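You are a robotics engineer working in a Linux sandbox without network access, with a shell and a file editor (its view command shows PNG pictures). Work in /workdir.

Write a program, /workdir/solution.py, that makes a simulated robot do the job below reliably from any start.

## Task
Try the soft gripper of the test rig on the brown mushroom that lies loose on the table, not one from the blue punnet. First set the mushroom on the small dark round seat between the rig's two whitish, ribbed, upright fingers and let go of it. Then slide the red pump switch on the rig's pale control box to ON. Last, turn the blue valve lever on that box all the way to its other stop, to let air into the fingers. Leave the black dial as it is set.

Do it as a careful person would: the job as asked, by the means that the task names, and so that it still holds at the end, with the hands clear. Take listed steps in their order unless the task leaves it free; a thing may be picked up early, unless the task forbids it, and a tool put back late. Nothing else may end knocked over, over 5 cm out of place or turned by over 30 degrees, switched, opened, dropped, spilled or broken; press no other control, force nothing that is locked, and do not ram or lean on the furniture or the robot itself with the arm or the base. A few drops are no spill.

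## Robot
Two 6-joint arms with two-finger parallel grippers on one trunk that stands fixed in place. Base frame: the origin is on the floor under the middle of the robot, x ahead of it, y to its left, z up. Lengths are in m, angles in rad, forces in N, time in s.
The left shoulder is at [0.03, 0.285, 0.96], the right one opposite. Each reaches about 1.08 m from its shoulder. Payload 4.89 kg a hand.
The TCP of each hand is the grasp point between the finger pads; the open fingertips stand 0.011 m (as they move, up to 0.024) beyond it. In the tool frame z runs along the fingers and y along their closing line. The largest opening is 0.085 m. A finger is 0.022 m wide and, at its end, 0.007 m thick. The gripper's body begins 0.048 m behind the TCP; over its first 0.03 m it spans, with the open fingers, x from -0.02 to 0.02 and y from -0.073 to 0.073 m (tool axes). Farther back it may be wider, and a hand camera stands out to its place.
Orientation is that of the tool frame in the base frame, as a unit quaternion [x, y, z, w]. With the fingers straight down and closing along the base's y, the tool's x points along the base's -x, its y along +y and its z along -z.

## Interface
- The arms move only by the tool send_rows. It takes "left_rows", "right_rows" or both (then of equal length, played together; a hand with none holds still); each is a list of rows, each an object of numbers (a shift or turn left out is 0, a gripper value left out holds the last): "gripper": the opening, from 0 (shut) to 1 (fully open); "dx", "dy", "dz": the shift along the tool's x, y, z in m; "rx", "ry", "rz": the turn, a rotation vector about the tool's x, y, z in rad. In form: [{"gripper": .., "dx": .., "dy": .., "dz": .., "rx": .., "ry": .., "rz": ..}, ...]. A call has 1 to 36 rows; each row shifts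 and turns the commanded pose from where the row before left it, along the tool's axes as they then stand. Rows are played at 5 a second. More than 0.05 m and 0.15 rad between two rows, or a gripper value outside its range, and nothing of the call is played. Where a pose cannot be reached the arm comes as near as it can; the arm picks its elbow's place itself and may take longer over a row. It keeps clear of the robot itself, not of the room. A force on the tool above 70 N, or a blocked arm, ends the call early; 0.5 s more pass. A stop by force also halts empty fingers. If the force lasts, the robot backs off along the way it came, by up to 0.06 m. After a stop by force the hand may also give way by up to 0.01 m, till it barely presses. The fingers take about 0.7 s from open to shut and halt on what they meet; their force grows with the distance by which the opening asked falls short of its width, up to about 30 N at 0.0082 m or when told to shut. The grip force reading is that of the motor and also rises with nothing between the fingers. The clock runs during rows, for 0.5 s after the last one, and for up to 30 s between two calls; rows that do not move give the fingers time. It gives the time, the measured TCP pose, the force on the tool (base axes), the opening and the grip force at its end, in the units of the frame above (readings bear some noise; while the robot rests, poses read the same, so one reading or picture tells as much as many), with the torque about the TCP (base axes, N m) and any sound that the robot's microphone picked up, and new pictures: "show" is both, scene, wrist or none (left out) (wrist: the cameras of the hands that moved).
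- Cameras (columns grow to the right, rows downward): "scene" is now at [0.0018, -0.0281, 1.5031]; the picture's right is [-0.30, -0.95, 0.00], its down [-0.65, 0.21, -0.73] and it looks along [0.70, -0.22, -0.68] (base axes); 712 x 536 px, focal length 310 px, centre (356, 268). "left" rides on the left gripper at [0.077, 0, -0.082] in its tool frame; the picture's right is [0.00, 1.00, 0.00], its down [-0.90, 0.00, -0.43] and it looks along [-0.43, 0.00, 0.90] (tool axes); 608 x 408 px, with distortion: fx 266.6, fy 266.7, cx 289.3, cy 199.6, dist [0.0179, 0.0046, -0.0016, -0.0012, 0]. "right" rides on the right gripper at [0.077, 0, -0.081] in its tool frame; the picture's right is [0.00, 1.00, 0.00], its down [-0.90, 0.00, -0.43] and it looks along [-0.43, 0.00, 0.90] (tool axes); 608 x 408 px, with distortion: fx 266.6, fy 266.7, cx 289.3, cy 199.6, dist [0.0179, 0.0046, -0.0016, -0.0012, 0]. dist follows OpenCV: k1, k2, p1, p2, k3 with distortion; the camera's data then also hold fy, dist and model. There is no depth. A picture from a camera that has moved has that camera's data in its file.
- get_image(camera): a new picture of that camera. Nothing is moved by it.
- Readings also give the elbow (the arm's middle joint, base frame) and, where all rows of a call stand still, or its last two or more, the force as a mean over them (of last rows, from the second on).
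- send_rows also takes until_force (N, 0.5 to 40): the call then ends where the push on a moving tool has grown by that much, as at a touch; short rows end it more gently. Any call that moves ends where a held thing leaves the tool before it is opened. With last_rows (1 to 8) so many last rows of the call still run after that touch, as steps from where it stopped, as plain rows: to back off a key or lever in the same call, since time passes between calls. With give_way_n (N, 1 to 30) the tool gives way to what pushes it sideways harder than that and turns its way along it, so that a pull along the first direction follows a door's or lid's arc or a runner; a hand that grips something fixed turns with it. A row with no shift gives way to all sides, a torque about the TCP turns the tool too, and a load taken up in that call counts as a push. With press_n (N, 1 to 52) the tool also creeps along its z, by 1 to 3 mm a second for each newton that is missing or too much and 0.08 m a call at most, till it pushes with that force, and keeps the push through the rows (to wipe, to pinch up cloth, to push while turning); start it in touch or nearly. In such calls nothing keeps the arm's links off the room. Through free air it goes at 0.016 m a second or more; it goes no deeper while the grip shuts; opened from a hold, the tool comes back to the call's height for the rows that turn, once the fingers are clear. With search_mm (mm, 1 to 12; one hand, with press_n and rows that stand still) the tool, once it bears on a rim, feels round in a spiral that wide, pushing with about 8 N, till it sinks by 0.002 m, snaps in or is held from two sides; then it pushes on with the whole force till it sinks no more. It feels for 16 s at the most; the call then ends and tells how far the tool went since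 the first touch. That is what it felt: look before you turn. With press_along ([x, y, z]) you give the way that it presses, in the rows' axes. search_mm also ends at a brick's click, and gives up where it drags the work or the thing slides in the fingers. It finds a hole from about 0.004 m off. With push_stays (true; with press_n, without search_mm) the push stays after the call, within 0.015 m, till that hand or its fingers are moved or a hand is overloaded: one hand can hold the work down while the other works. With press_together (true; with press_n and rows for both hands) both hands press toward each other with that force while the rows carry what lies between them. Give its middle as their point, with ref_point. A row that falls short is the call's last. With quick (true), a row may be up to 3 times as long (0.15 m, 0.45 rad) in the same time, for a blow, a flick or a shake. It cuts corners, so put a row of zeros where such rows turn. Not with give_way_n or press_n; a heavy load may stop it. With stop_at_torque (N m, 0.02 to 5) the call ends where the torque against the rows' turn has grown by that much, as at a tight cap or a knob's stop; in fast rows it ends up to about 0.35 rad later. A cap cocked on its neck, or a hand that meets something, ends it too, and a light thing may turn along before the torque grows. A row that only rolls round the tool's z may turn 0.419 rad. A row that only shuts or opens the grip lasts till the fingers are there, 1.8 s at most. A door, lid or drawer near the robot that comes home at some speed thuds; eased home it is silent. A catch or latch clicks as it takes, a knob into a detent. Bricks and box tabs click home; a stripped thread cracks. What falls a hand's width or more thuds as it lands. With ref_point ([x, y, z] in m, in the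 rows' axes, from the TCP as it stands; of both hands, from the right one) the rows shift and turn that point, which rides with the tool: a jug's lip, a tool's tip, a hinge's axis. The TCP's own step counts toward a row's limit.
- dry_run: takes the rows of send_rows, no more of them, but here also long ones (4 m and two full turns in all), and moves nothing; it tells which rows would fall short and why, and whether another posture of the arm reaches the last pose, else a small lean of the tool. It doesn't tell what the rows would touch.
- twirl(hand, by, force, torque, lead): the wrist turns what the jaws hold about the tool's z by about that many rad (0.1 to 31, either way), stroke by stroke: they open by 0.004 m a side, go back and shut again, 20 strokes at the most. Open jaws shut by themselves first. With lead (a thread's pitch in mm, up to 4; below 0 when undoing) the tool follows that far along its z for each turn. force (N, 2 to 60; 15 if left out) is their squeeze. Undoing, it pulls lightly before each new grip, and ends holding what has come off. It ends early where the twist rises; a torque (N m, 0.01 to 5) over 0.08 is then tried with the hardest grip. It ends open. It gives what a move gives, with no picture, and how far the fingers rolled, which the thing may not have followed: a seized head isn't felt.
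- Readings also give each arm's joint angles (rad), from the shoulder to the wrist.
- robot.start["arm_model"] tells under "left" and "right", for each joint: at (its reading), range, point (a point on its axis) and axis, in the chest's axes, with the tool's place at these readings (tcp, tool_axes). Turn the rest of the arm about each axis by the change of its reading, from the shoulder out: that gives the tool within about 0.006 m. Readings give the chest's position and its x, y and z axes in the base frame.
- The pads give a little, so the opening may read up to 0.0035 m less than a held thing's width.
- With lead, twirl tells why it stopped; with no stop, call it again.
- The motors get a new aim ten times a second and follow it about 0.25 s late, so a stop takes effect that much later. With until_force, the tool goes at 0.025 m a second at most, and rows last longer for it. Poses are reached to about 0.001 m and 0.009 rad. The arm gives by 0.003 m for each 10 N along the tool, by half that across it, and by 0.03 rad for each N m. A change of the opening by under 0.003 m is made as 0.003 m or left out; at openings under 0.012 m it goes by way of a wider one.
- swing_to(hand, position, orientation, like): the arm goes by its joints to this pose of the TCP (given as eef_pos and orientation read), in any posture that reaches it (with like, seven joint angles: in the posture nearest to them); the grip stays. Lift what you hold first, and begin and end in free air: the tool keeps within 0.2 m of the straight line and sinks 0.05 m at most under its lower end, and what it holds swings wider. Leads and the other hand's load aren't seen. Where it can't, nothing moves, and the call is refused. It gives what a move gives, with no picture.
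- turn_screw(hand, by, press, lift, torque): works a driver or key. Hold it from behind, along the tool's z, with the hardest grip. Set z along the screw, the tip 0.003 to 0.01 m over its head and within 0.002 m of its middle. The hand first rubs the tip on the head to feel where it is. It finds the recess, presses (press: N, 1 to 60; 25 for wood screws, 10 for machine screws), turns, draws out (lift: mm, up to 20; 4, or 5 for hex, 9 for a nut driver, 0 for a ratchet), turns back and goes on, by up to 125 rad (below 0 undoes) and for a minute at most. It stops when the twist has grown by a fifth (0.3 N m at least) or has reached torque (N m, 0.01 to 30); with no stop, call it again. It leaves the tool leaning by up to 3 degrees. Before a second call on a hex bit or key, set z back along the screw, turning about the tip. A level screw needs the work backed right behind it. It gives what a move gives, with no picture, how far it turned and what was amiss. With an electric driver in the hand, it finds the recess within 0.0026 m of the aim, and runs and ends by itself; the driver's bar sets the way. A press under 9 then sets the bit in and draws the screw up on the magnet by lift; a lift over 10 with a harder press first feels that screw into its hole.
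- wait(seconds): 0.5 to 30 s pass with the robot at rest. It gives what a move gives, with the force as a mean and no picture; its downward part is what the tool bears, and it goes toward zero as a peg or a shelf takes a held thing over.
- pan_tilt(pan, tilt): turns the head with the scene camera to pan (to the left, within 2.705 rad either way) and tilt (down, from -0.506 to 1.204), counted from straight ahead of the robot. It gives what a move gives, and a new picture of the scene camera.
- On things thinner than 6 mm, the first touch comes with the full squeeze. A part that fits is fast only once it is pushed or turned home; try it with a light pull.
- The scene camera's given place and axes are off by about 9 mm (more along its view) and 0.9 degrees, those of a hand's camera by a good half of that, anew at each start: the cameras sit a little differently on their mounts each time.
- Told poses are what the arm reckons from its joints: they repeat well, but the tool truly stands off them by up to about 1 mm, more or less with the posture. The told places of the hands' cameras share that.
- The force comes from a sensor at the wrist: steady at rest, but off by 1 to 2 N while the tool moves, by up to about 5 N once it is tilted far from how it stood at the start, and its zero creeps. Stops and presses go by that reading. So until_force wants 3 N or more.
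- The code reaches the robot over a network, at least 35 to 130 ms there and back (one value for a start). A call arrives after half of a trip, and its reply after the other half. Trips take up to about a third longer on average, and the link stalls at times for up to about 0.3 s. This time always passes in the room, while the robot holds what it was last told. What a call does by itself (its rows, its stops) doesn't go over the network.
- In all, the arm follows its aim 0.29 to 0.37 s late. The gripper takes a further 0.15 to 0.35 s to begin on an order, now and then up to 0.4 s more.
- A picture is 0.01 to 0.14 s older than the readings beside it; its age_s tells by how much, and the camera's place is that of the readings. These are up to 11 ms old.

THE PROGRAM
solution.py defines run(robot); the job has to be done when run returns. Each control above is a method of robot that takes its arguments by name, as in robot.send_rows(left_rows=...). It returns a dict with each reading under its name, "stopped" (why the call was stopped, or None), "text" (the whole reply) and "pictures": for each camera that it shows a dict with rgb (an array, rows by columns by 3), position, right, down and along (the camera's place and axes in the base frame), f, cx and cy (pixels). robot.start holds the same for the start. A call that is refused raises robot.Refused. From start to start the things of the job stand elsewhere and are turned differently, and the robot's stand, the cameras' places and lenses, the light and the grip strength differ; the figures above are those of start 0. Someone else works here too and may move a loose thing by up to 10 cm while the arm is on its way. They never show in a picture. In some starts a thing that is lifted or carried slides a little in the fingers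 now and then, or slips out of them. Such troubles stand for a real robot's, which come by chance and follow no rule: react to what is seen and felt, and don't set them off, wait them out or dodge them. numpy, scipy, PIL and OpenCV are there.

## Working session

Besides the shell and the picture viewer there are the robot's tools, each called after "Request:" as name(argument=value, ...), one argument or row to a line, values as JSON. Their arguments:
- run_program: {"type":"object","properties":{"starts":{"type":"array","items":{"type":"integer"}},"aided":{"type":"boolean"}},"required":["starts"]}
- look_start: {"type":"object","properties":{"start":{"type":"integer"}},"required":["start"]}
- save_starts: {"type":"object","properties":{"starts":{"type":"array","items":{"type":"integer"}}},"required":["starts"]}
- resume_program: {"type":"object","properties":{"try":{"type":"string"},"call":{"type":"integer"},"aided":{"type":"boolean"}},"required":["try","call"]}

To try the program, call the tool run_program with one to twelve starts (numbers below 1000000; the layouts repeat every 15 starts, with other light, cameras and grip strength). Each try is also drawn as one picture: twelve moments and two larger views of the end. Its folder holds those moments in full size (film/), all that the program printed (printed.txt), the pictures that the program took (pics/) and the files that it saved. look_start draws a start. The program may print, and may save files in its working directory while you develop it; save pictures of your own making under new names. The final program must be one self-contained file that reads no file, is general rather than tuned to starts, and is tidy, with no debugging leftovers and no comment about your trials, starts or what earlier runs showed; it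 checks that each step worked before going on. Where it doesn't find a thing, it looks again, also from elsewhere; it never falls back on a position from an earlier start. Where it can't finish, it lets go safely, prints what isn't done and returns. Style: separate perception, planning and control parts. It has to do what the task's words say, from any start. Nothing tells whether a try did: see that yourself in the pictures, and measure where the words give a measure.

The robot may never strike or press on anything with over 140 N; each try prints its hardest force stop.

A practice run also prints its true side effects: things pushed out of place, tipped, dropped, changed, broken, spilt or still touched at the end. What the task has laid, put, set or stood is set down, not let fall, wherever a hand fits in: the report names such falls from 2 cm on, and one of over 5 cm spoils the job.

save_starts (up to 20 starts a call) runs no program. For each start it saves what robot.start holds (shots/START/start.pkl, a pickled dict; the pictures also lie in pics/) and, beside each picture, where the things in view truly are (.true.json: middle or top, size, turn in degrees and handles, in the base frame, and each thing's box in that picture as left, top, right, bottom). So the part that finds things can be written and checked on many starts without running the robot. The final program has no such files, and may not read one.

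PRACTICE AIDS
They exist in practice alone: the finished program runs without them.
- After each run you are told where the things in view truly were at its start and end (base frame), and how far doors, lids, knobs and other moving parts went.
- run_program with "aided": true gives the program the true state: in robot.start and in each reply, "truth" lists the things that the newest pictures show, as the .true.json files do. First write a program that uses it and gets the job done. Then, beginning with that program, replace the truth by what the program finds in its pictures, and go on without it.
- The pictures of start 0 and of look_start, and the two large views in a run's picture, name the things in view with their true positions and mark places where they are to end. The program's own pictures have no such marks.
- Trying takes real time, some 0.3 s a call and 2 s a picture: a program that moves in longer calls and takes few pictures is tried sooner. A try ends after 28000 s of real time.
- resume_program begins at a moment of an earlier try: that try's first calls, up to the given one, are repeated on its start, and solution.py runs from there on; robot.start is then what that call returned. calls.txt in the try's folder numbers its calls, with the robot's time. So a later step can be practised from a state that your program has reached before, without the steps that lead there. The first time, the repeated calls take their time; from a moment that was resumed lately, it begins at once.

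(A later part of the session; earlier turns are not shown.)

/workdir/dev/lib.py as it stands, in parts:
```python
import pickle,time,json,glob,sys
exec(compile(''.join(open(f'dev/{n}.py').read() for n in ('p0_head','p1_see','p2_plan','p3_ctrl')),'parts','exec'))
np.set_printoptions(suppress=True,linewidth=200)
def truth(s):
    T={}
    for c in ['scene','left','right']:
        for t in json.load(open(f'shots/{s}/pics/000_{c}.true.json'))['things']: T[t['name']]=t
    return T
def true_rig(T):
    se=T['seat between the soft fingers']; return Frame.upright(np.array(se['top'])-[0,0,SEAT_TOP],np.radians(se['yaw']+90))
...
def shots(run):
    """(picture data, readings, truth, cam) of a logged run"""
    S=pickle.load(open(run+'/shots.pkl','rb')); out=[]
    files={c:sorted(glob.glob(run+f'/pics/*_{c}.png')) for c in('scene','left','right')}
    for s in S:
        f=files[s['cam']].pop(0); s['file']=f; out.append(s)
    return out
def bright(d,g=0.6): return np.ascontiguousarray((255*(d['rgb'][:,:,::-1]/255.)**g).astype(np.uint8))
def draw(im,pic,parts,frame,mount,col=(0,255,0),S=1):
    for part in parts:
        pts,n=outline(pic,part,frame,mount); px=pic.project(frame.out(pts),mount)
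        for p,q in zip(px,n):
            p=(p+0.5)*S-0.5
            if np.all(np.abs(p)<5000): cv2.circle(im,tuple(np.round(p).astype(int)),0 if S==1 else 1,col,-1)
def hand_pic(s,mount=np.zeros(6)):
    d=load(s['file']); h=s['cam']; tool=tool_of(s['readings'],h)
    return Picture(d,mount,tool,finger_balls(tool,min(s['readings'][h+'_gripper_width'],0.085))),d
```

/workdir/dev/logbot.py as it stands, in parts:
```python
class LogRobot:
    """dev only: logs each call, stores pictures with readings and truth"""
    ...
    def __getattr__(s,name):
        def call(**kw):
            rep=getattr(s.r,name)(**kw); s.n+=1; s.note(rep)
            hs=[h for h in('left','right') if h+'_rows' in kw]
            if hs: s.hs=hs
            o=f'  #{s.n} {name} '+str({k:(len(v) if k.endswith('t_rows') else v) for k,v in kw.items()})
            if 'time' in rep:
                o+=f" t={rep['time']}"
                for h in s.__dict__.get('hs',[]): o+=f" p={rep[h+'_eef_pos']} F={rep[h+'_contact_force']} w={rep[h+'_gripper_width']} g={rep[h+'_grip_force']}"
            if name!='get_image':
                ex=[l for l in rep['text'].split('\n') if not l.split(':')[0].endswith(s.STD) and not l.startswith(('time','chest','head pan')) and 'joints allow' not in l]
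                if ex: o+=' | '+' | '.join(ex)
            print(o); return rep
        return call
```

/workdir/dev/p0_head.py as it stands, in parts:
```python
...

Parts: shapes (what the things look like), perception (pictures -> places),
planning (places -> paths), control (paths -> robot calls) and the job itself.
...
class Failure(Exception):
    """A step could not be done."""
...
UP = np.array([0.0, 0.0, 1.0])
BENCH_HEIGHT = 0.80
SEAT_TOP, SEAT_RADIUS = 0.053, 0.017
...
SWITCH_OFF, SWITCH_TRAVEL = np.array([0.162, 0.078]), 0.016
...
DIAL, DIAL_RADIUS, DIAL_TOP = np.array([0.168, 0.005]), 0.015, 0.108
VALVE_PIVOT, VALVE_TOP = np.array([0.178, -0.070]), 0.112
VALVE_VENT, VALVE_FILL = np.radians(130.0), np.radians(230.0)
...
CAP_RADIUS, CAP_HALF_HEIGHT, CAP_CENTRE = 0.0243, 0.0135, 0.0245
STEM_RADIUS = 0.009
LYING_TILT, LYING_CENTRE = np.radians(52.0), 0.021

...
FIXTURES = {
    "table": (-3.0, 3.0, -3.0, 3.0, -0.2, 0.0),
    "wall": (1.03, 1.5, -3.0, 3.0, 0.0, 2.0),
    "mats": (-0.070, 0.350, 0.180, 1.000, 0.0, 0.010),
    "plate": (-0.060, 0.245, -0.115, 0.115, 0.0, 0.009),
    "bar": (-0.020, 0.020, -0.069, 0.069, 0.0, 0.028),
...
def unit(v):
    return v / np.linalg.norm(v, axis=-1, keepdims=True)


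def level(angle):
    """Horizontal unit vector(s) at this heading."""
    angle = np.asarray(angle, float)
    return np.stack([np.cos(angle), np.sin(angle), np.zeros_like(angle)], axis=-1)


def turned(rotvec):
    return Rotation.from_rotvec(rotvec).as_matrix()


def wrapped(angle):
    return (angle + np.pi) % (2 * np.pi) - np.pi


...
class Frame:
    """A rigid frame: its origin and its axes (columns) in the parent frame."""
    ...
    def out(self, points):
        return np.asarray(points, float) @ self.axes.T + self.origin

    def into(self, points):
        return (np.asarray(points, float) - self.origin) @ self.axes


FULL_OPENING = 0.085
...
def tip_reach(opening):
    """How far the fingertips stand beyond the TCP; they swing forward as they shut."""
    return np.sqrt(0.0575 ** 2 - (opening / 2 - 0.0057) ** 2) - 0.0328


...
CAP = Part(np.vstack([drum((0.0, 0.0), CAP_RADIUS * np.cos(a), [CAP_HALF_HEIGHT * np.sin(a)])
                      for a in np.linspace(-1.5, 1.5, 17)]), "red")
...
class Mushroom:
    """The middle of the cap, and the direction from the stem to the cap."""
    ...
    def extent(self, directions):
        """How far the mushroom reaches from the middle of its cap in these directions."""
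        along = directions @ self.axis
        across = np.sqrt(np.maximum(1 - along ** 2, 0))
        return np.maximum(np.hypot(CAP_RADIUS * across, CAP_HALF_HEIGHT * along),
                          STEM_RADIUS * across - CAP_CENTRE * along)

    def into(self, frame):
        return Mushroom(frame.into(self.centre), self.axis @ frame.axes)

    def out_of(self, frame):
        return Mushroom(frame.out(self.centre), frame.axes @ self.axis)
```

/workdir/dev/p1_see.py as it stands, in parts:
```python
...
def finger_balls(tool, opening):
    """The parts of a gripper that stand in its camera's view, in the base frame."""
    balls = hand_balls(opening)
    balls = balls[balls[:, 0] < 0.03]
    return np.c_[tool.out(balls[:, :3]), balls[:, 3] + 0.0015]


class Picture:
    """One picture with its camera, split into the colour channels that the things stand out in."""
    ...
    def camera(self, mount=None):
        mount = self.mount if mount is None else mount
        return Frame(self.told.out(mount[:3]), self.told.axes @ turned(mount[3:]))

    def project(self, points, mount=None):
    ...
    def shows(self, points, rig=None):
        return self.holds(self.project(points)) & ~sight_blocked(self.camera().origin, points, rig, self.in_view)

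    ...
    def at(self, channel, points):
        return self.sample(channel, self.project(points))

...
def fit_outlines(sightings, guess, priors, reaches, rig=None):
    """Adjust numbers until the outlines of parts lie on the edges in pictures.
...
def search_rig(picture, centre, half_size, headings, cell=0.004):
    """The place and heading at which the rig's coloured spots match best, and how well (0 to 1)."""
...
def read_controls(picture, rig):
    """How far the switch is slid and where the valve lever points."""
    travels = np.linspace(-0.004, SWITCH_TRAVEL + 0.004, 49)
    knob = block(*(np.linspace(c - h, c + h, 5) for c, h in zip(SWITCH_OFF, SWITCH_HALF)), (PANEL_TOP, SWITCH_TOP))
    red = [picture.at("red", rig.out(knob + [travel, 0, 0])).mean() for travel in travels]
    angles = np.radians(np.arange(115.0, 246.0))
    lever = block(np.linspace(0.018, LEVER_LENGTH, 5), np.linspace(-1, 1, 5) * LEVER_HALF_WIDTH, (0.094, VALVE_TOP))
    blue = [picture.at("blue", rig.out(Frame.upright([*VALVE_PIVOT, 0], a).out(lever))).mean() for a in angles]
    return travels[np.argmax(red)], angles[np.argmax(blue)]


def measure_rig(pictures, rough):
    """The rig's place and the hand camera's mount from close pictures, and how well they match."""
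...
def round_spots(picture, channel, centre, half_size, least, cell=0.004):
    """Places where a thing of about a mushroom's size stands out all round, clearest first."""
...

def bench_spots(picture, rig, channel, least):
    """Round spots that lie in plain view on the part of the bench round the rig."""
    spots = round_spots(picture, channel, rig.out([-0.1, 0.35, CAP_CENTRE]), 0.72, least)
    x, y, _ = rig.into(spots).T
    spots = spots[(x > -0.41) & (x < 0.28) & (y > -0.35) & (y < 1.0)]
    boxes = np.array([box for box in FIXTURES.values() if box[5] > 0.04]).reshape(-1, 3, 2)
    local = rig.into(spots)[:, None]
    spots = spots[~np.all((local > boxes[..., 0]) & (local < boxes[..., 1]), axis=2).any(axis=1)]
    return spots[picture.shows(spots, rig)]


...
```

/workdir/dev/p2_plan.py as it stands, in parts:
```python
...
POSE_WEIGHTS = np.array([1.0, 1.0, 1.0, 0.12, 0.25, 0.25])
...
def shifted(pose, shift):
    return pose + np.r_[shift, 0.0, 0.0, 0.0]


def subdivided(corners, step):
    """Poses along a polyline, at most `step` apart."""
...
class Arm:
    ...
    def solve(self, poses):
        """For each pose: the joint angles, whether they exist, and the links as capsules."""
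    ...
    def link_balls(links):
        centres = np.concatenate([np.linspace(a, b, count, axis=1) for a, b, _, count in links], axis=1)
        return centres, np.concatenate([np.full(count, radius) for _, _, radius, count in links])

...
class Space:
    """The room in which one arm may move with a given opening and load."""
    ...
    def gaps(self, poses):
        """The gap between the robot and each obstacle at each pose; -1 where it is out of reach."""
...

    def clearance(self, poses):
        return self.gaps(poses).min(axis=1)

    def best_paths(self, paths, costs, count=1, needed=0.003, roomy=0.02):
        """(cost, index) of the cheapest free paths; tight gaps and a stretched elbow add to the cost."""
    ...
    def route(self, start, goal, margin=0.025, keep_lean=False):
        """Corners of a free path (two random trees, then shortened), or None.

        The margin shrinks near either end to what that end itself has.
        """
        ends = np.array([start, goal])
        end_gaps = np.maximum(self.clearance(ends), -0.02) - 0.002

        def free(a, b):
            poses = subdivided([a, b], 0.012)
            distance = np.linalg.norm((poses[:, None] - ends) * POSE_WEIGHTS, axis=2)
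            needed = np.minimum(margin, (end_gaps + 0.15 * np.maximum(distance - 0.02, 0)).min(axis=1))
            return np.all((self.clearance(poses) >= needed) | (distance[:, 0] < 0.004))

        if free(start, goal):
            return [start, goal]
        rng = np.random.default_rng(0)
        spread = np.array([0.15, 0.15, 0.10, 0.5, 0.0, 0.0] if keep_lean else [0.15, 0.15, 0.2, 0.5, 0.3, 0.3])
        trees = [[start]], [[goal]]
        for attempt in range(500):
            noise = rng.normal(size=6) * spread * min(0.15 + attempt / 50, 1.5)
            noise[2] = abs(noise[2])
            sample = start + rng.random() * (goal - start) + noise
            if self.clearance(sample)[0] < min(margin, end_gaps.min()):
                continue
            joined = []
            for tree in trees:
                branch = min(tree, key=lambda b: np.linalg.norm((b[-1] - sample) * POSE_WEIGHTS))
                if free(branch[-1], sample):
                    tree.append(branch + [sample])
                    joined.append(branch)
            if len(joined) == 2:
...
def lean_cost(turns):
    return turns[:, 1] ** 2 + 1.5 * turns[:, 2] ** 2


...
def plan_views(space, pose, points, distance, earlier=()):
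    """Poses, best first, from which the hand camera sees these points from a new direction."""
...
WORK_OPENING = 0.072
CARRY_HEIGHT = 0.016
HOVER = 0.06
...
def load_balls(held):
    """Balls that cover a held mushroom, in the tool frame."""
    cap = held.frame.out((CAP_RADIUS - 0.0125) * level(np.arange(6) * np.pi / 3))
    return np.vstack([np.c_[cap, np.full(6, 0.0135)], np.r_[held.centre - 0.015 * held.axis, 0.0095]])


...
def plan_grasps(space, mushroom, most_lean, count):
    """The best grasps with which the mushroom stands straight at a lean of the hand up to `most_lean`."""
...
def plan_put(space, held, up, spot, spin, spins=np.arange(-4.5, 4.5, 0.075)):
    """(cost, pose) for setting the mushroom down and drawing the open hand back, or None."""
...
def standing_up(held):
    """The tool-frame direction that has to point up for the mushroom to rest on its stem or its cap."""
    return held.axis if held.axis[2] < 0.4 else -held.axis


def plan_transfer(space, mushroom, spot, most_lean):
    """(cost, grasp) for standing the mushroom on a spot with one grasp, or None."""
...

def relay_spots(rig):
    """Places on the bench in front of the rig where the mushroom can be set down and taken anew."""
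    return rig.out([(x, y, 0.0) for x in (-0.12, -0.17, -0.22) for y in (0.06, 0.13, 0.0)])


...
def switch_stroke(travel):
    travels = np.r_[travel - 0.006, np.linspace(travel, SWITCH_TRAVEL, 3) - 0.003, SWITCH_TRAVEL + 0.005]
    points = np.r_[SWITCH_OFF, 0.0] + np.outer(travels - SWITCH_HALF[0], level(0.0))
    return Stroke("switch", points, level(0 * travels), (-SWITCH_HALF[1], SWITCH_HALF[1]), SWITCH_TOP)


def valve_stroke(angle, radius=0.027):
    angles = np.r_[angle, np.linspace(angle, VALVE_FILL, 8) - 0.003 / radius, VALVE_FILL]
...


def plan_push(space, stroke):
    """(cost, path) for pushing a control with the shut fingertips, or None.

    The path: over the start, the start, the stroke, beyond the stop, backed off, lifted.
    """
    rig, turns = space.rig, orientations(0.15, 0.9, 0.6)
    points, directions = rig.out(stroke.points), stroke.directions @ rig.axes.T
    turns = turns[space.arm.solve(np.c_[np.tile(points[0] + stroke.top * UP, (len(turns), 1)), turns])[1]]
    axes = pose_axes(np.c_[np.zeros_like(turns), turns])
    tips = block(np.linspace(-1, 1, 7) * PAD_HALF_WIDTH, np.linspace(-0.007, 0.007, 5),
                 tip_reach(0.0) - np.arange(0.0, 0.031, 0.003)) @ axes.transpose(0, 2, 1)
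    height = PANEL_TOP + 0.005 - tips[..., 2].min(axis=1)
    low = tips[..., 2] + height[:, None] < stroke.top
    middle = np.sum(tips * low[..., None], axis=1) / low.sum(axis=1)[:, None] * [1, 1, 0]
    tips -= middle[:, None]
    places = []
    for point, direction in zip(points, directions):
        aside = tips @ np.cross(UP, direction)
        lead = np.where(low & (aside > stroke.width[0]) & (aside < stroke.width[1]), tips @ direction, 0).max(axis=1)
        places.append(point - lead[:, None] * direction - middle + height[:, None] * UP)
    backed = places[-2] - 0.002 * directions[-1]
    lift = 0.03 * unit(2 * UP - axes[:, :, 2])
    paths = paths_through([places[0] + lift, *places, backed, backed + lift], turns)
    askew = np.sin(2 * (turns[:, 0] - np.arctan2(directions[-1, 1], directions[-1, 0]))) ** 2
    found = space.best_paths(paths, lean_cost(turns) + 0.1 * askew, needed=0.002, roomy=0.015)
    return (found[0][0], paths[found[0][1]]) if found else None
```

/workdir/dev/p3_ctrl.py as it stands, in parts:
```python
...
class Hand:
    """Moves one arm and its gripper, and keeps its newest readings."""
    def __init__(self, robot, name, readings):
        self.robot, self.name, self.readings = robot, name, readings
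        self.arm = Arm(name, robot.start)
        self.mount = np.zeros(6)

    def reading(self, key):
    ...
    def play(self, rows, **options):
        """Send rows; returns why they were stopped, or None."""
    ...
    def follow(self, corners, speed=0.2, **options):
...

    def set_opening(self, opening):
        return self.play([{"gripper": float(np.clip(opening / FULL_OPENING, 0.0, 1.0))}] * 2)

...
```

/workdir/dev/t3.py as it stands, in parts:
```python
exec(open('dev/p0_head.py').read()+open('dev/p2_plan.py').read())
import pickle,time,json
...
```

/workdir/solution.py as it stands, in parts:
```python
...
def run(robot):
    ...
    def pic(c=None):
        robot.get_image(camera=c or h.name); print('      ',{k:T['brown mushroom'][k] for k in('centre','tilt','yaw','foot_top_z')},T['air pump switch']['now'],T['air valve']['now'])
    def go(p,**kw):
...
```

```bash
cd /workdir && python3 - <<'E'
s=open('dev/p1_see.py').read()
a=s.index('def bench_spots')
s=s[:a]+'''def bench_spots(picture, rig, channel, least, height=CAP_CENTRE):
    """Round spots that lie in plain view on the part of the bench round the rig."""
    spots = round_spots(picture, channel, rig.out([-0.1, 0.35, height]), 0.72, least)
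    x, y, _ = rig.into(spots).T
    spots = spots[(x > -0.41) & (x < 0.28) & (y > -0.35) & (y < 1.0)]
    boxes = np.array([box for box in FIXTURES.values() if box[5] > 0.04]).reshape(-1, 3, 2)
    local = rig.into(spots)[:, None]
    spots = spots[~np.all((local > boxes[..., 0]) & (local < boxes[..., 1]), axis=2).any(axis=1)]
    return spots[picture.shows(spots, rig)]


def brown_spots(picture, rig, height=CAP_CENTRE):
    """Where a loose mushroom may be: brown, darker than the bench, and not in anything blue."""
    rim = level(np.arange(16) * np.pi / 8)
    found = []
    for spot in bench_spots(picture, rig, "red", 0.06, height):
        core, ring = spot + 0.012 * rim, spot + 0.045 * rim
        red, blue, light = (np.median(picture.at(channel, core)) for channel in ("red", "blue", "light"))
        brown = 0.2 < red < -0.85 * blue and light < np.percentile(picture.at("light", ring), 75) - 0.15
        if brown and np.percentile(picture.at("blue", ring), 80) < 0.4:
            found.append(spot)
    return found


def fruit_balls(picture, rig):
    """Balls round the green fruit that lie about, larger where they are seen from afar."""
    spots = bench_spots(picture, rig, "green", 0.25)
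    return np.c_[spots, 0.034 + 0.025 * np.linalg.norm(spots - picture.camera().origin, axis=1)]


# How freely a fit may shift and turn the cap, along and about the base axes.
ANY_POSE = np.array([0.01, 0.01, 0.01, 0.15, 0.15, 0.15])
SAME_TILT = np.array([0.01, 0.01, 0.01, 0.005, 0.005, 0.4])
SAME_TILT_AND_HEIGHT = np.array([0.01, 0.01, 0.0002, 0.005, 0.005, 0.1])
GOOD_MATCH = 0.5


def fit_cap(pictures, guess, rig, freedom, reaches=(10, 5, 3)):
    """The mushroom near `guess` whose cap matches the pictures best, and its poorest match."""
    start = guess.frame

    def frame(numbers):
        return Frame(start.origin + numbers[:3], turned(numbers[3:]) @ start.axes)

    sightings = [(p, [CAP], lambda n, p=p: (frame(n), p.mount)) for p in pictures]
    numbers, shares = fit_outlines(sightings, np.zeros(6), lambda n: n / freedom, reaches, rig)
    return Mushroom(frame(numbers).origin, frame(numbers).axes[:, 2]), min(shares)


def stem_agrees(picture, mushroom):
    """Whether the end that faces the camera is pale if it is the stem, and brown if it is the cap."""
    sight = unit(picture.camera().origin - mushroom.centre)
    facing = sight @ mushroom.axis
    end = mushroom.centre + mushroom.axis * (0.008 if facing > 0 else 0.002 - CAP_CENTRE)
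    rim = Mushroom(np.zeros(3), sight).frame.out(level(np.arange(12) * np.pi / 6))
    cap_red = np.percentile(picture.at("red", mushroom.centre + 0.014 * rim), 70)
    return (np.median(picture.at("red", end + 0.003 * rim)) < 0.65 * cap_red) == (facing <= 0)


def resting_mushroom(pictures, spots, rig):
    """The mushroom that shows as these spots, on its stem, its cap or its side, and how well it matches."""
    across = [np.eye(3) - np.outer(*[unit(spot - p.camera().origin)] * 2) for p, spot in zip(pictures, spots)]
    across[-1] += 1e-3 * np.eye(3)
    centre = np.linalg.solve(sum(across), sum(a @ spot for a, spot in zip(across, spots)))
    lying = np.cos(LYING_TILT) * UP + np.sin(LYING_TILT) * level(np.arange(6) * np.pi / 3)
    fits = [fit_cap(pictures, Mushroom(centre, axis), rig, SAME_TILT) for axis in (UP, -UP, *lying)]
    mushroom, match = max(fits, key=lambda fit: fit[1] + 0.02 * fit[0].axis[2]
                          + 0.15 * np.mean([stem_agrees(p, fit[0]) for p in pictures]))
    leaning = fit_cap(pictures, mushroom, rig, ANY_POSE)
    return leaning if leaning[1] > match + 0.15 else (mushroom, match)


def on_seat(mushroom, rig):
    x, y, z = rig.into(mushroom.centre)
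    return np.hypot(x, y) < 0.6 * SEAT_RADIUS and abs(z - mushroom.extent(-UP) - SEAT_TOP) < 0.006
'''
open('dev/p1_see.py','w').write(s)
s=open('dev/p0_head.py').read()
s=s.replace("LYING_TILT, LYING_CENTRE = np.radians(52.0), 0.021","LYING_TILT = np.radians(52.0)")
open('dev/p0_head.py','w').write(s)

s=open('dev/p2_plan.py').read()
s=s.replace("found = space.best_paths(paths, lean_cost(turns) + 0.1 * askew","found = space.best_paths(paths, np.sqrt(lean_cost(turns)) + 0.1 * askew")
a=s.index('        The margin shrinks near'); b=s.index('        if free(start, goal)')
s=s[:a]+'''        The margin to an obstacle shrinks towards an end that is itself nearer to it.
        """
        ends = np.array([start, goal])
        end_gaps = np.maximum(self.gaps(ends), -0.02)
        margins = np.minimum(margin, end_gaps.max(axis=0) - 0.007)

        def free(a, b):
            poses = subdivided([a, b], 0.008)
            distance = np.linalg.norm((poses[:, None] - ends) * POSE_WEIGHTS, axis=2)[..., None]
            needed = np.minimum(margins, (end_gaps - 0.002 + 0.15 * np.maximum(distance - 0.02, 0)).min(axis=1))
            return np.all((self.gaps(poses) >= needed) | (distance[:, 0] < 0.004))

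'''+s[b:]
s=s.replace("            if self.clearance(sample)[0] < min(margin, end_gaps.min()):","            if not free(sample, sample):")
s=s.replace('''    def clearance(self, poses):
        return self.gaps(poses).min(axis=1)

''','')
s=s.replace('''def relay_spots(rig):''','''def plan_carry(space, start, goal):
    """A path that keeps the load low over the bench, and climbs only in front of a raised goal."""
    climb = goal[2] - start[2]
    if climb > 0.03:
        for way in level(space.rig.heading + np.pi + np.array([0.0, -0.3, 0.3, -0.6])):
            entry = [shifted(goal, 0.10 * way - climb * UP), shifted(goal, 0.06 * way), goal]
            if space.gaps(subdivided(entry, 0.008)).min() > 0.004:
                path = space.route(start, entry[0], 0.018, keep_lean=True)
                if path:
                    return path + entry[1:]
    return space.route(start, goal, 0.015, keep_lean=True)


def relay_spots(rig):''')
open('dev/p2_plan.py','w').write(s)

s=open('dev/p3_ctrl.py').read()
s=s.replace("        self.mount = np.zeros(6)\n","        self.mount, self.calibrated = np.zeros(6), False\n")
a=s.index('    def set_opening')
s=s[:a]+'''    def move(self, corners, speed=0.2, **options):
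        """Follow a path that has to be completed."""
        if not corners:
            raise Failure(f"the {self.name} hand has no free way")
        stopped = self.follow(corners, speed, **options)
        if stopped or np.linalg.norm((self.pose - corners[-1]) * POSE_WEIGHTS) > 0.01:
            raise Failure(f"the {self.name} hand did not get there ({stopped or 'out of reach'})")

    def set_opening(self, opening):
        self.play([{"gripper": float(np.clip(opening / FULL_OPENING, 0.0, 1.0))}] * 3)

    def rest(self, seconds=0.5):
        self.readings.update(self.robot.wait(seconds=seconds))

    def picture(self):
        self.rest()
        data, tool = self.robot.get_image(camera=self.name)["pictures"][self.name], self.tool
        return Picture(data, self.mount, tool, finger_balls(tool, self.opening))

    def balls(self):
        """Balls that cover this arm as it stands."""
        centres, radii = self.arm.link_balls(self.arm.solve(self.pose[None])[2])
        gripper = self.tool.out([(0, 0, -0.02), (0.03, 0, -0.09)])
        return np.vstack([np.c_[centres[0], radii], np.c_[gripper, [0.065, 0.085]]])
'''
open('dev/p3_ctrl.py','w').write(s)
E
cat > dev/p4_job.py <<'E'


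# ======================================================================
# The job
# ======================================================================

HEAD_SWEEP = [(0.0, 0.85), (0.6, 0.85), (-0.6, 0.85)]
CONTROLS = np.array([[*SWITCH_OFF, 0.10], [*DIAL, 0.10], [*(VALVE_PIVOT - [0.018, 0.02]), 0.10],
                     [*(VALVE_PIVOT - [0.018, -0.02]), 0.10]])
SEAT = np.array([0.0, 0.0, SEAT_TOP])
SQUEEZE = 0.0022


class Job:
    """Carries out the steps, and keeps what is known of the bench."""

    def __init__(self, robot):
        readings = dict(robot.start)
        self.robot = robot
        self.hands = [Hand(robot, name, readings) for name in ("left", "right")]
        self.hand = None
        self.rig = None
        self.fruit = np.zeros((0, 4))
        self.last_seen = None
        self.held = None

    # ---- getting about

    def space(self, hand, opening, avoid_mushroom=False, **options):
        balls = [self.fruit] + [other.balls()[15::2] for other in self.hands if other not in (hand, self.hand)]
        if avoid_mushroom and self.last_seen is not None:
            balls.append([np.r_[self.last_seen, 0.03]])
        return Space(hand.arm, self.rig, np.vstack(balls), opening, **options)

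    def travel(self, *goals):
        """Take the empty hand to the first of these poses that it has a way to."""
        hand = self.hand
        space = self.space(hand, hand.opening, avoid_mushroom=True)
        margins = (0.03, 0.012) if any(h.calibrated for h in self.hands) else (0.06, 0.04)
        paths = (space.route(hand.pose, goal, margin) for margin in margins for goal in goals)
        hand.move(next(filter(None, paths), None))

    def park(self):
        if self.hand:
            self.travel(self.hand.arm.park)
            self.hand = None

    def use(self, hand):
        """Make this the working hand; the first time, it measures the rig and its own camera."""
        if hand is not self.hand:
            self.park()
            self.hand = hand
        pictures = []
        while not hand.calibrated:
            if len(pictures) == 5:
                raise Failure("the rig is not recognised from close by")
            pictures.append(self.view(self.rig.out([SEAT, SEAT, *CONTROLS]), 0.27, pictures))
            if len(pictures) > 1:
                rig, mount, match = measure_rig(pictures[-2:], self.rig)
                if match > 0.45:
                    self.rig, hand.mount, hand.calibrated = rig, mount, True

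    def best_hand(self, plan):
        """The hand with the cheapest plan, and that plan; `plan(hand)` gives (cost, plan) or None."""
        options = [(found[0] + 0.25 * (hand is not self.hand), hand, found[1])
                   for hand, found in zip(self.hands, map(plan, self.hands)) if found]
        return min(options, key=lambda option: option[0])[1:] if options else None

    # ---- looking

    def note_fruit(self, picture):
        near = np.linalg.norm(self.fruit[:, :3] - picture.camera().origin, axis=1) < 0.5
        fruit = fruit_balls(picture, self.rig)
        seen_anew = np.any(np.linalg.norm(self.fruit[:, None, :3] - fruit[:, :3], axis=2) < 0.06, axis=1)
        gone = near & picture.shows(self.fruit[:, :3], self.rig) & (len(fruit) > 0)
        self.fruit = np.vstack([self.fruit[~seen_anew & ~gone], fruit])

    def view(self, points, distance, earlier=()):
        space = self.space(self.hand, self.hand.opening, avoid_mushroom=True)
        self.travel(*plan_views(space, self.hand.pose, points, distance, earlier))
        return self.hand.picture()

    def scene_pictures(self):
        """Pictures of the head camera: as it stands, then turned this way and that."""
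        for turn in [None] + HEAD_SWEEP:
            self.park()
            reply = self.robot.pan_tilt(pan=turn[0], tilt=turn[1]) if turn else self.robot.get_image(camera="scene")
            yield Picture(reply["pictures"]["scene"], in_view=np.vstack([hand.balls() for hand in self.hands]))

    def find_rig(self):
        """Lift both hands out of the way and find the rig and the loose things roughly."""
        for hand in self.hands:
            hand.move([shifted(hand.pose, (hand.arm.park[2] - hand.pose[2]) * UP), hand.arm.park])
        found = []
        for picture in self.scene_pictures():
            headings = np.radians(np.arange(0, 360, 3))
            found.append((*search_rig(picture, np.array([0.6, 0.0, BENCH_HEIGHT]), 0.75, headings), picture))
            if found[-1][1] > 0.82:
                break
        self.rig, score, picture = max(found, key=lambda f: f[1])
        if score < 0.6:
            raise Failure("the rig is nowhere to be seen")
        self.note_fruit(picture)
        self.last_seen = next(iter(brown_spots(picture, self.rig)), None)

    def places_to_search(self):
        if self.last_seen is not None:
            yield self.last_seen
        for picture in self.scene_pictures():
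            self.note_fruit(picture)
            yield from brown_spots(picture, self.rig)[:2]
        yield from self.rig.out([(x, y, CAP_CENTRE) for x, y in ((0.05, 0.05), (-0.2, 0.0), (-0.2, 0.3), (-0.2, 0.6))])

    def inspect(self, place):
        """The mushroom at or near this place, from two close views that agree, or None."""
        pictures, spots, tried = [], [], []
        while len(tried) < (5 if spots else 2):
            picture = self.view(place + 0.02 * level(np.arange(4) * np.pi / 2), 0.21, tried[-2:])
            tried.append(picture)
            self.note_fruit(picture)
            found = brown_spots(picture, self.rig) + brown_spots(picture, self.rig, SEAT_TOP + CAP_CENTRE)
            if not found:
                continue
            place = self.last_seen = min(found, key=lambda spot: np.linalg.norm((spot - place) * [1, 1, 3]))
            pictures, spots = pictures[-1:] + [picture], spots[-1:] + [place]
            if len(pictures) == 2:
                mushroom, match = resting_mushroom(pictures, spots, self.rig)
                if match > GOOD_MATCH:
                    self.last_seen = mushroom.centre
                    return mushroom
        return None

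    def find_mushroom(self):
        for place in self.places_to_search():
            if self.hand is None:
                self.use(self.hand_for(place))
            mushroom = self.inspect(place)
            if mushroom:
                return mushroom
        return None

    def hand_for(self, place):
        """The hand that could best take a mushroom standing here, else the nearer one."""
        def plan(hand):
            grasps = plan_grasps(self.space(hand, WORK_OPENING), Mushroom(place, UP), 1.05, 1)
            return (grasps[0].cost, None) if grasps else None

        best = self.best_hand(plan)
        return best[0] if best else min(self.hands, key=lambda hand: np.linalg.norm(hand.arm.base - place))

    # ---- the mushroom

    def plan_move(self, mushroom):
        """(hand, grasp, spot): straight to the seat, else to a spot from which it can go there. None if neither."""
        def transfer(source, spot, most_lean):
            return self.best_hand(lambda hand: plan_transfer(self.space(hand, WORK_OPENING), source, spot, most_lean))

        seat = self.rig.out(SEAT)
        direct = transfer(mushroom, seat, 0.5)
        if direct:
            return *direct, seat
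        for spot in relay_spots(self.rig):
            relay = transfer(Mushroom(spot + CAP_CENTRE * UP, UP), seat, 0.5) and transfer(mushroom, spot, 1.05)
            if relay:
                return *relay, spot
        return None

    def look_at_load(self):
        """Measure how the mushroom sits in the fingers."""
        picture = self.hand.picture()
        mushroom, match = fit_cap([picture], self.held.out_of(picture.tool), self.rig, ANY_POSE, (24, 12, 6, 4))
        held = mushroom.into(picture.tool)
        if match < 0.35 or held.centre[2] > tip_reach(2 * CAP_RADIUS) or abs(held.centre[1]) > 0.006:
            self.held = None
            raise Failure("the mushroom is not in the fingers")
        self.held = held

    def pick(self, mushroom, grasp):
        hand = self.hand
        hand.set_opening(WORK_OPENING)
        self.travel(grasp.hover)
        for pose in ((grasp.hover + grasp.pose) / 2, grasp.pose, None):
            seen, match = fit_cap([hand.picture()], mushroom, self.rig, SAME_TILT_AND_HEIGHT, (12, 6, 4))
            shift = seen.centre - mushroom.centre
            if match < 0.35 or np.linalg.norm(shift) > 0.008:
                raise Failure("the mushroom is no longer where it was")
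            if pose is not None:
                hand.move([shifted(pose, shift)], 0.025, until_force=6)
        closing = hand.tool.axes[:, 1]
        width = mushroom.extent(closing) + mushroom.extent(-closing)
        hand.set_opening(width + 0.004)
        hand.set_opening(width - SQUEEZE)
        self.held = seen.into(hand.tool)
        hand.move([shifted(hand.pose, CARRY_HEIGHT * UP)], 0.03)
        self.look_at_load()

    def put_pose(self, spot, **options):
        space = self.space(self.hand, WORK_OPENING)
        found = plan_put(space, self.held, standing_up(self.held), spot, self.hand.pose[3], **options)
        if not found:
            raise Failure("the mushroom cannot be set down as it is held")
        return found[1]

    def put(self, spot):
        hand = self.hand
        space = self.space(hand, hand.opening, load=load_balls(self.held))
        hand.move(plan_carry(space, hand.pose, shifted(self.put_pose(spot), CARRY_HEIGHT * UP)), 0.1)
        self.look_at_load()
        pose = self.put_pose(spot, spins=hand.pose[3] + np.linspace(-0.15, 0.15, 5))
        if not hand.follow([shifted(pose, 0.005 * UP)], 0.015, until_force=4):
            hand.follow([shifted(pose, -0.003 * UP)], 0.004, until_force=3)
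        self.release()

    def release(self):
        """Open the fingers and draw them back."""
        hand = self.hand
        self.held, self.last_seen = None, hand.tool.out([0, 0, 0.006])
        hand.set_opening(hand.opening + 0.008)
        hand.set_opening(WORK_OPENING)
        hand.follow([shifted(hand.pose, HOVER * unit(UP - 2 * hand.tool.axes[:, 2]))], 0.06)

    def let_go(self):
        """After trouble: set down what is still held, and bring the hand up into free air."""
        if self.hand is None:
            return
        if self.held:
            self.last_seen = self.hand.tool.origin
            for spot in relay_spots(self.rig)[:4]:
                try:
                    self.look_at_load()
                    return self.put(spot)
                except Failure:
                    if not self.held:
                        break
        if self.held:
            self.hand.follow([shifted(self.hand.pose, -0.12 * UP)], 0.01, until_force=4)
            self.release()
        elif self.rig.into(self.hand.tool.origin)[2] < 0.15:
            self.hand.follow([shifted(self.hand.pose, HOVER * unit(UP - 2 * self.hand.tool.axes[:, 2]))], 0.06)

    def seat_mushroom(self):
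        for _ in range(10):
            try:
                mushroom = self.find_mushroom()
                if not mushroom:
                    break
                seated = on_seat(mushroom, self.rig)
                if seated and abs(mushroom.axis[2]) > 0.9:
                    return
                move = self.plan_move(mushroom)
                if not move and seated:
                    return
                if not move:
                    raise Failure("no hand can take the mushroom where it lies")
                hand, grasp, spot = move
                self.use(hand)
                self.pick(mushroom, grasp)
                self.put(spot)
            except Failure as trouble:
                print(f"Looking again: {trouble}.")
                self.let_go()
        raise Failure("the loose mushroom was not found, or could not be brought to the seat")

    # ---- the controls

    def read_panel(self):
        return read_controls(self.view(self.rig.out(CONTROLS), 0.2), self.rig)

    def push(self, stroke):
        """Push a control with the shut fingertips until its stop is felt."""
        best = self.best_hand(lambda hand: plan_push(self.space(hand, 0.0, True, ignore=[stroke.fixture]), stroke))
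        if not best:
            raise Failure(f"no hand reaches the {stroke.fixture}")
        hand, (over, start, *course, beyond, backed, lifted) = best
        self.use(hand)
        hand.set_opening(0.0)
        self.travel(over)
        hand.move([start], 0.02, until_force=5)
        hand.move(course, 0.015, until_force=8)
        hand.follow([beyond], 0.003, until_force=5)
        hand.move([backed, lifted], 0.03)

    def work_control(self, name, stroke_for):
        """Push until `stroke_for(switch travel, lever angle)` finds nothing left to do."""
        for _ in range(5):
            try:
                stroke = stroke_for(*self.read_panel())
                if stroke is None:
                    return
                self.push(stroke)
            except Failure as trouble:
                print(f"Looking again: {trouble}.")
                self.let_go()
        raise Failure(f"the {name} does not go to its stop")

    def slide_switch(self):
        self.work_control("pump switch",
                          lambda travel, _: switch_stroke(travel) if travel < SWITCH_TRAVEL - 0.002 else None)

    def turn_valve(self):
        self.work_control("valve lever", lambda _, angle: valve_stroke(angle) if angle < VALVE_FILL - 0.08 else None)


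def run(robot):
    job = Job(robot)
    steps = [("set the mushroom on the seat", job.seat_mushroom),
             ("slide the pump switch to ON", job.slide_switch),
             ("turn the valve lever to its other stop", job.turn_valve),
             ("take the hands clear", job.park)]
    try:
        job.find_rig()
        while steps:
            steps[0][1]()
            steps.pop(0)
        print("Done: the mushroom is on the seat, the pump is on and the valve is open.")
    except (Failure, robot.Refused) as trouble:
        print(f"Stopped: {trouble}. Not done: {'; '.join(name for name, _ in steps)}.")
        try:
            job.let_go()
            job.park()
        except (Failure, robot.Refused) as trouble:
            print(f"The hand stays where it is: {trouble}.")
E
cat > dev/hooks.py <<'E'

# ---- dev hooks
import time as _time
_R=[None]
def _T(n): return _R[0].T.get(n)
def _f(v,k=1000): return '['+' '.join(f'{x*k:.1f}' for x in np.ravel(v))+']'
def _true_mush():
    m=_T('brown mushroom'); return f"true c={m['centre']} tilt={m['tilt']}" if m else ''
def _wrap(name,fmt):
    f=globals()[name]
    def g(*a,**k):
        _D[0]+=1; t=_time.time()
        try: r=f(*a,**k)
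        finally: _D[0]-=1
        if _D[0]==0: _log(f'>> {name} {fmt(r,*a,**k)} ({_time.time()-t:.1f}s)')
        return r
    globals()[name]=g
_D=[0]
def _rigerr(rig):
    se=_T('seat between the soft fingers')
    return f"{rig.origin.round(4)} {np.degrees(rig.heading):.2f}"+(f" err {_f(rig.out(SEAT)-se['top'])} {np.degrees(wrapped(rig.heading-np.radians(se['yaw']+90))):.2f}" if se else '')
_wrap('search_rig',lambda r,*a,**k:_rigerr(r[0])+f' score {r[1]:.2f}')
_wrap('measure_rig',lambda r,*a:_rigerr(r[0])+f' mount {_f(r[1])} match {r[2]:.2f}')
def _mf(r,pics,*a):
    m=r[0]; return f"box c={(m.centre-0.0055*m.axis).round(4)} tilt={np.degrees(np.arccos(np.clip(m.axis[2],-1,1))):.0f} az={np.degrees(np.arctan2(m.axis[1],m.axis[0])):.0f} match={r[1]:.2f} intool={_f(pics[-1].tool.into(m.centre))} "+_true_mush()
_wrap('fit_cap',_mf); _wrap('resting_mushroom',_mf)
_wrap('brown_spots',lambda r,*a:str(np.round(r,3).tolist())); _wrap('fruit_balls',lambda r,*a:str(np.round(r,3).tolist()))
_wrap('read_controls',lambda r,*a:f"{r[0]*1000:.1f} {np.degrees(r[1])-180:.1f} true {(_T('air pump switch') or {}).get('now')} {(_T('air valve') or {}).get('now')}")
_run=run
def run(robot):
    _R[0]=LogRobot(robot); _run(_R[0])
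E
python3 - <<'E'
s=open('/workdir/dev/logbot.py').read()
s='''

def _log(s):
    open('log.txt','a').write(s+'\\n')
_print=print
def print(*a): _log('!! '+' '.join(map(str,a))); _print(*a)
'''+s.replace("print(o); return rep","_log(o); return rep")
open('/workdir/dev/logbot.py','w').write(s)
E
sed -i "s/'p3_ctrl')/'p3_ctrl','p4_job')/" dev/lib.py
cat > dev/build.sh <<'E'
cd /workdir/dev; if [ "$1" = final ]; then cat p0_head.py p1_see.py p2_plan.py p3_ctrl.py p4_job.py; else cat p0_head.py p1_see.py p2_plan.py p3_ctrl.py p4_job.py logbot.py hooks.py; fi > ../solution.py; python3 -m py_compile ../solution.py; wc -l ../solution.py
E
sh dev/build.sh
cat > dev/t11.py <<'E'
exec(open('dev/lib.py').read())
for s in range(20):
    st=start(s); T=truth(s)
    class R: start=st
    H=[Hand(R,n,dict(st)) for n in('left','right')]
    pic=Picture(st['pictures']['scene'],in_view=np.vstack([h.balls() for h in H]))
    rig,sc=search_rig(pic,np.array([0.6,0,0.8]),0.75,np.radians(np.arange(0,360,3)))
    print(s,[(b-T['brown mushroom']['centre'])[:2].round(3).tolist() for b in brown_spots(pic,rig)],rig.into(fruit_balls(pic,rig)[:,:3])[:,:2].round(2).tolist())
S=shots('runs/003_start1'); rig=true_rig(truth(1)); m=np.array([-0.0048,-0.0008,-0.0105,-0.005,-0.0055,0.008])
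P={int(s['file'][-12:-9]):hand_pic(s,m)[0] for s in S if s['cam']=='left' and int(s['file'][-12:-9])<22}
for a,b in ((11,11),(16,18),(18,21)):
    sp=[brown_spots(P[k],rig) for k in (a,b)]; print(np.round(sp[0],3),np.round(sp[1],3))
    if all(sp): t=time.time(); r=resting_mushroom([P[a],P[b]],[x[0] for x in sp],rig); print(r,r[0].centre-0.0055*r[0].axis,time.time()-t)
E
python3 dev/t11.py
```

```text
1380 ../solution.py
0 [[-0.026, 0.02], [0.33, -0.756]] [[-0.18, 0.44], [-0.16, 0.42]]
1 [[0.003, 0.008]] [[-0.2, 0.47]]
2 [[-0.013, 0.006]] [[-0.18, 0.3]]
3 [[-0.02, 0.012]] []
4 [[0.0, -0.001]] [[-0.19, 0.33], [-0.18, 0.29]]
5 [[-0.011, 0.003]] [[-0.15, 0.42]]
6 [[0.008, -0.012]] [[-0.19, 0.35]]
7 [[-0.013, -0.014]] [[-0.09, 0.48]]
8 [[0.004, -0.01]] [[-0.16, 0.7], [-0.17, 0.72]]
9 [[0.002, -0.022]] [[-0.19, 0.51]]
10 [[-0.008, -0.017]] [[-0.15, 0.68]]
11 [[-0.001, -0.002]] [[-0.18, 0.37]]
12 [[0.0, -0.005]] [[-0.17, 0.66]]
13 [[-0.037, -0.012]] [[-0.19, 0.62], [-0.17, 0.59]]
14 [[-0.005, -0.017]] [[-0.15, 0.47]]
15 [[0.366, -0.764], [0.142, -0.68], [0.266, -0.756]] [[-0.17, 0.43]]
16 [[-0.021, 0.016]] [[-0.21, 0.48]]
17 [[-0.013, 0.002]] [[-0.18, 0.29]]
18 [[0.016, 0.003]] [[-0.21, 0.61], [-0.19, 0.64]]
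19 [[0.104, -0.641], [-0.028, 0.015], [0.308, -0.693]] [[-0.18, 0.3]]
[[0.379 0.184 0.824]] [[0.379 0.184 0.824]]
(Mushroom(centre=array([0.37641502, 0.19102189, 0.828681  ]), axis=array([-0.3477065 ,  0.70342659,  0.61991227])), np.float64(0.890562651561547)) [0.37832741 0.18715304 0.82527148] 0.5133864879608154
[[0.451 0.192 0.824]
 [0.435 0.224 0.824]
 [0.479 0.132 0.824]] [[0.443 0.196 0.824]]
(Mushroom(centre=array([0.44607462, 0.19730903, 0.82108881]), axis=array([0.78702233, 0.01665945, 0.61669953])), np.float64(0.5103243386299345)) [0.441746   0.1972174  0.81769696] 0.5611834526062012
[[0.443 0.196 0.824]] [[0.451 0.204 0.824]]
(Mushroom(centre=array([0.44163238, 0.20312505, 0.83118744]), axis=array([ 0.77537653, -0.14252084,  0.61520651])), np.float64(0.5420999587156852)) [0.4373678  0.20390891 0.8278038 ] 0.561281681060791
```

```bash
cd /workdir && wc -l dev/p*.py; cat > dev/t12.py <<'E'
exec(open('dev/lib.py').read())
S=shots('runs/003_start1'); rig=true_rig(truth(1)); m=np.array([-0.0048,-0.0008,-0.0105,-0.005,-0.0055,0.008])
P={int(s['file'][-12:-9]):hand_pic(s,m) for s in S if s['cam']=='left' and int(s['file'][-12:-9])<22}
ims=[]
for k,g in ((11,Mushroom(np.array([0.377,0.186,0.8245]),UP)),)+tuple((k,Mushroom(np.array([0.447,0.197,0.821]),np.array([0.787,0,0.617]))) for k in (16,18,21)):
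    pic,d=P[k]; r,mt=fit_cap([pic],g,rig,SAME_TILT); print(r,mt,stem_agrees(pic,r))
    c=pic.project(r.centre).astype(int); Z=3
    col=[]
    for im in (bright(d),cv2.cvtColor(np.clip(pic.channels['red']*300,0,255).astype(np.uint8),cv2.COLOR_GRAY2BGR)):
        im=cv2.resize(im,None,fx=Z,fy=Z,interpolation=cv2.INTER_CUBIC); draw(im,pic,[CAP],r.frame,m,S=Z)
        col.append(im[(c[1]-70)*Z:(c[1]+70)*Z,(c[0]-70)*Z:(c[0]+70)*Z])
    ims.append(np.vstack(col))
cv2.imwrite('/tmp/m.png',np.hstack(ims))
E
python3 dev/t12.py
```

```text
  216 dev/p0_head.py
  312 dev/p1_see.py
  373 dev/p2_plan.py
   93 dev/p3_ctrl.py
  322 dev/p4_job.py
 1316 total
Mushroom(centre=array([0.37668418, 0.18671701, 0.82349515]), axis=array([0.0011656 , 0.00184357, 0.99999762])) 0.8244625104514746 True
Mushroom(centre=array([0.4428004 , 0.20125962, 0.82204454]), axis=array([ 0.78819801, -0.03573481,  0.61443056])) 0.7053130184220492 False
Mushroom(centre=array([0.4439316 , 0.19879026, 0.8250108 ]), axis=array([ 0.78585326, -0.01646618,  0.61824067])) 0.8722405806549482 True
Mushroom(centre=array([0.45504887, 0.19805653, 0.81804592]), axis=array([0.78464635, 0.06089934, 0.61699219])) 0.6570077785490928 True
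```

View /tmp/m.png

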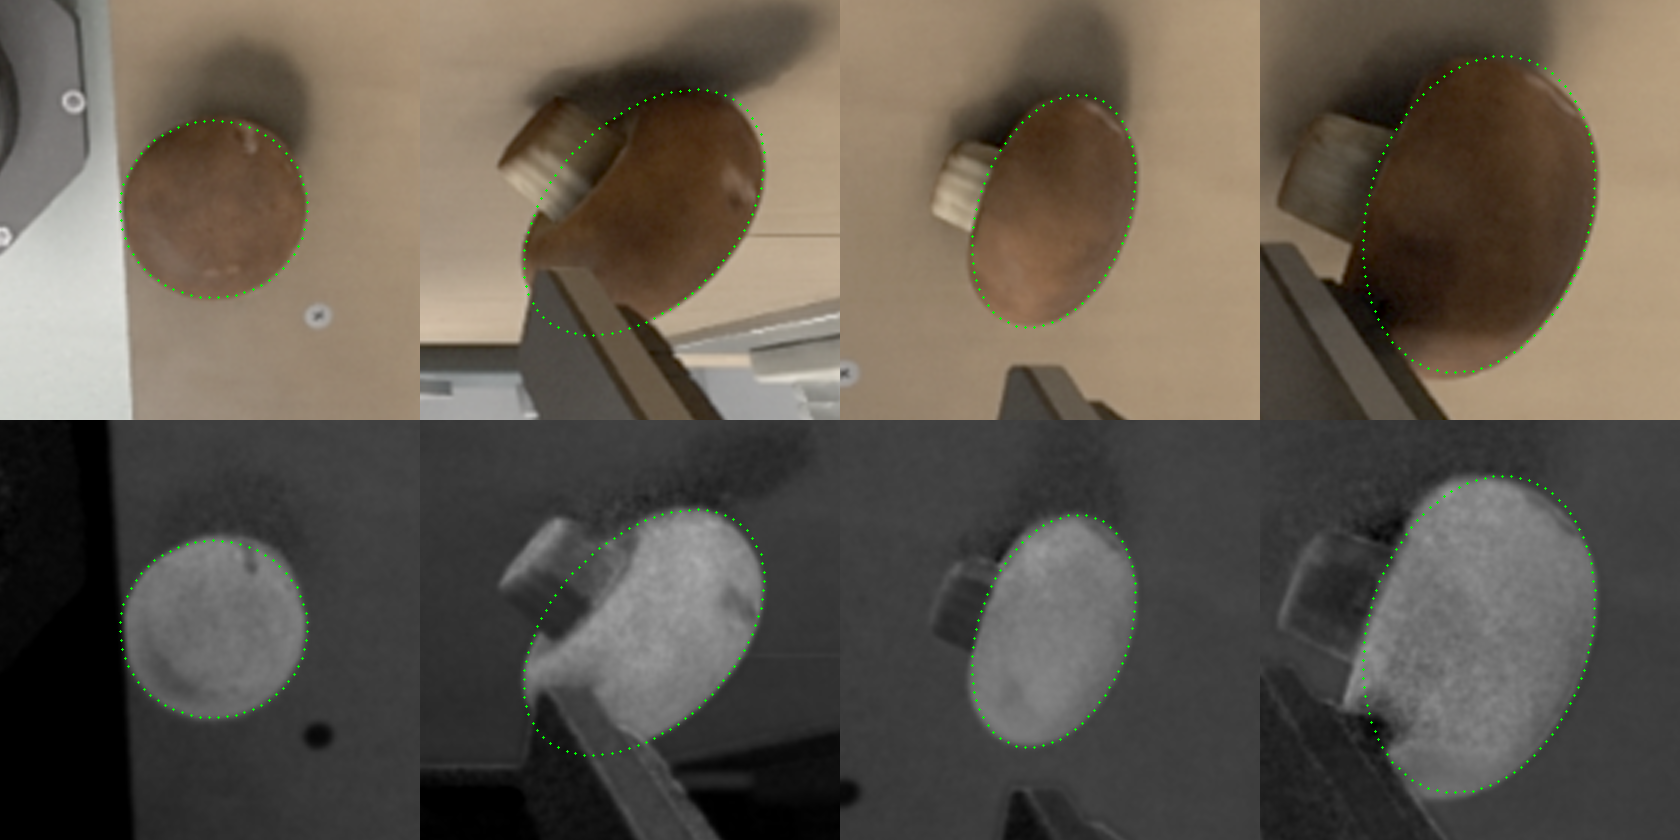

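```bash
cd /workdir && sed -i 's/fit\[1\] + 0.02 \* fit\[0\].axis\[2\]/fit[1] + 0.08 * (fit[0].axis[2] > 0.9)/' dev/p1_see.py && sh dev/build.sh
```

```text
1380 ../solution.py
```

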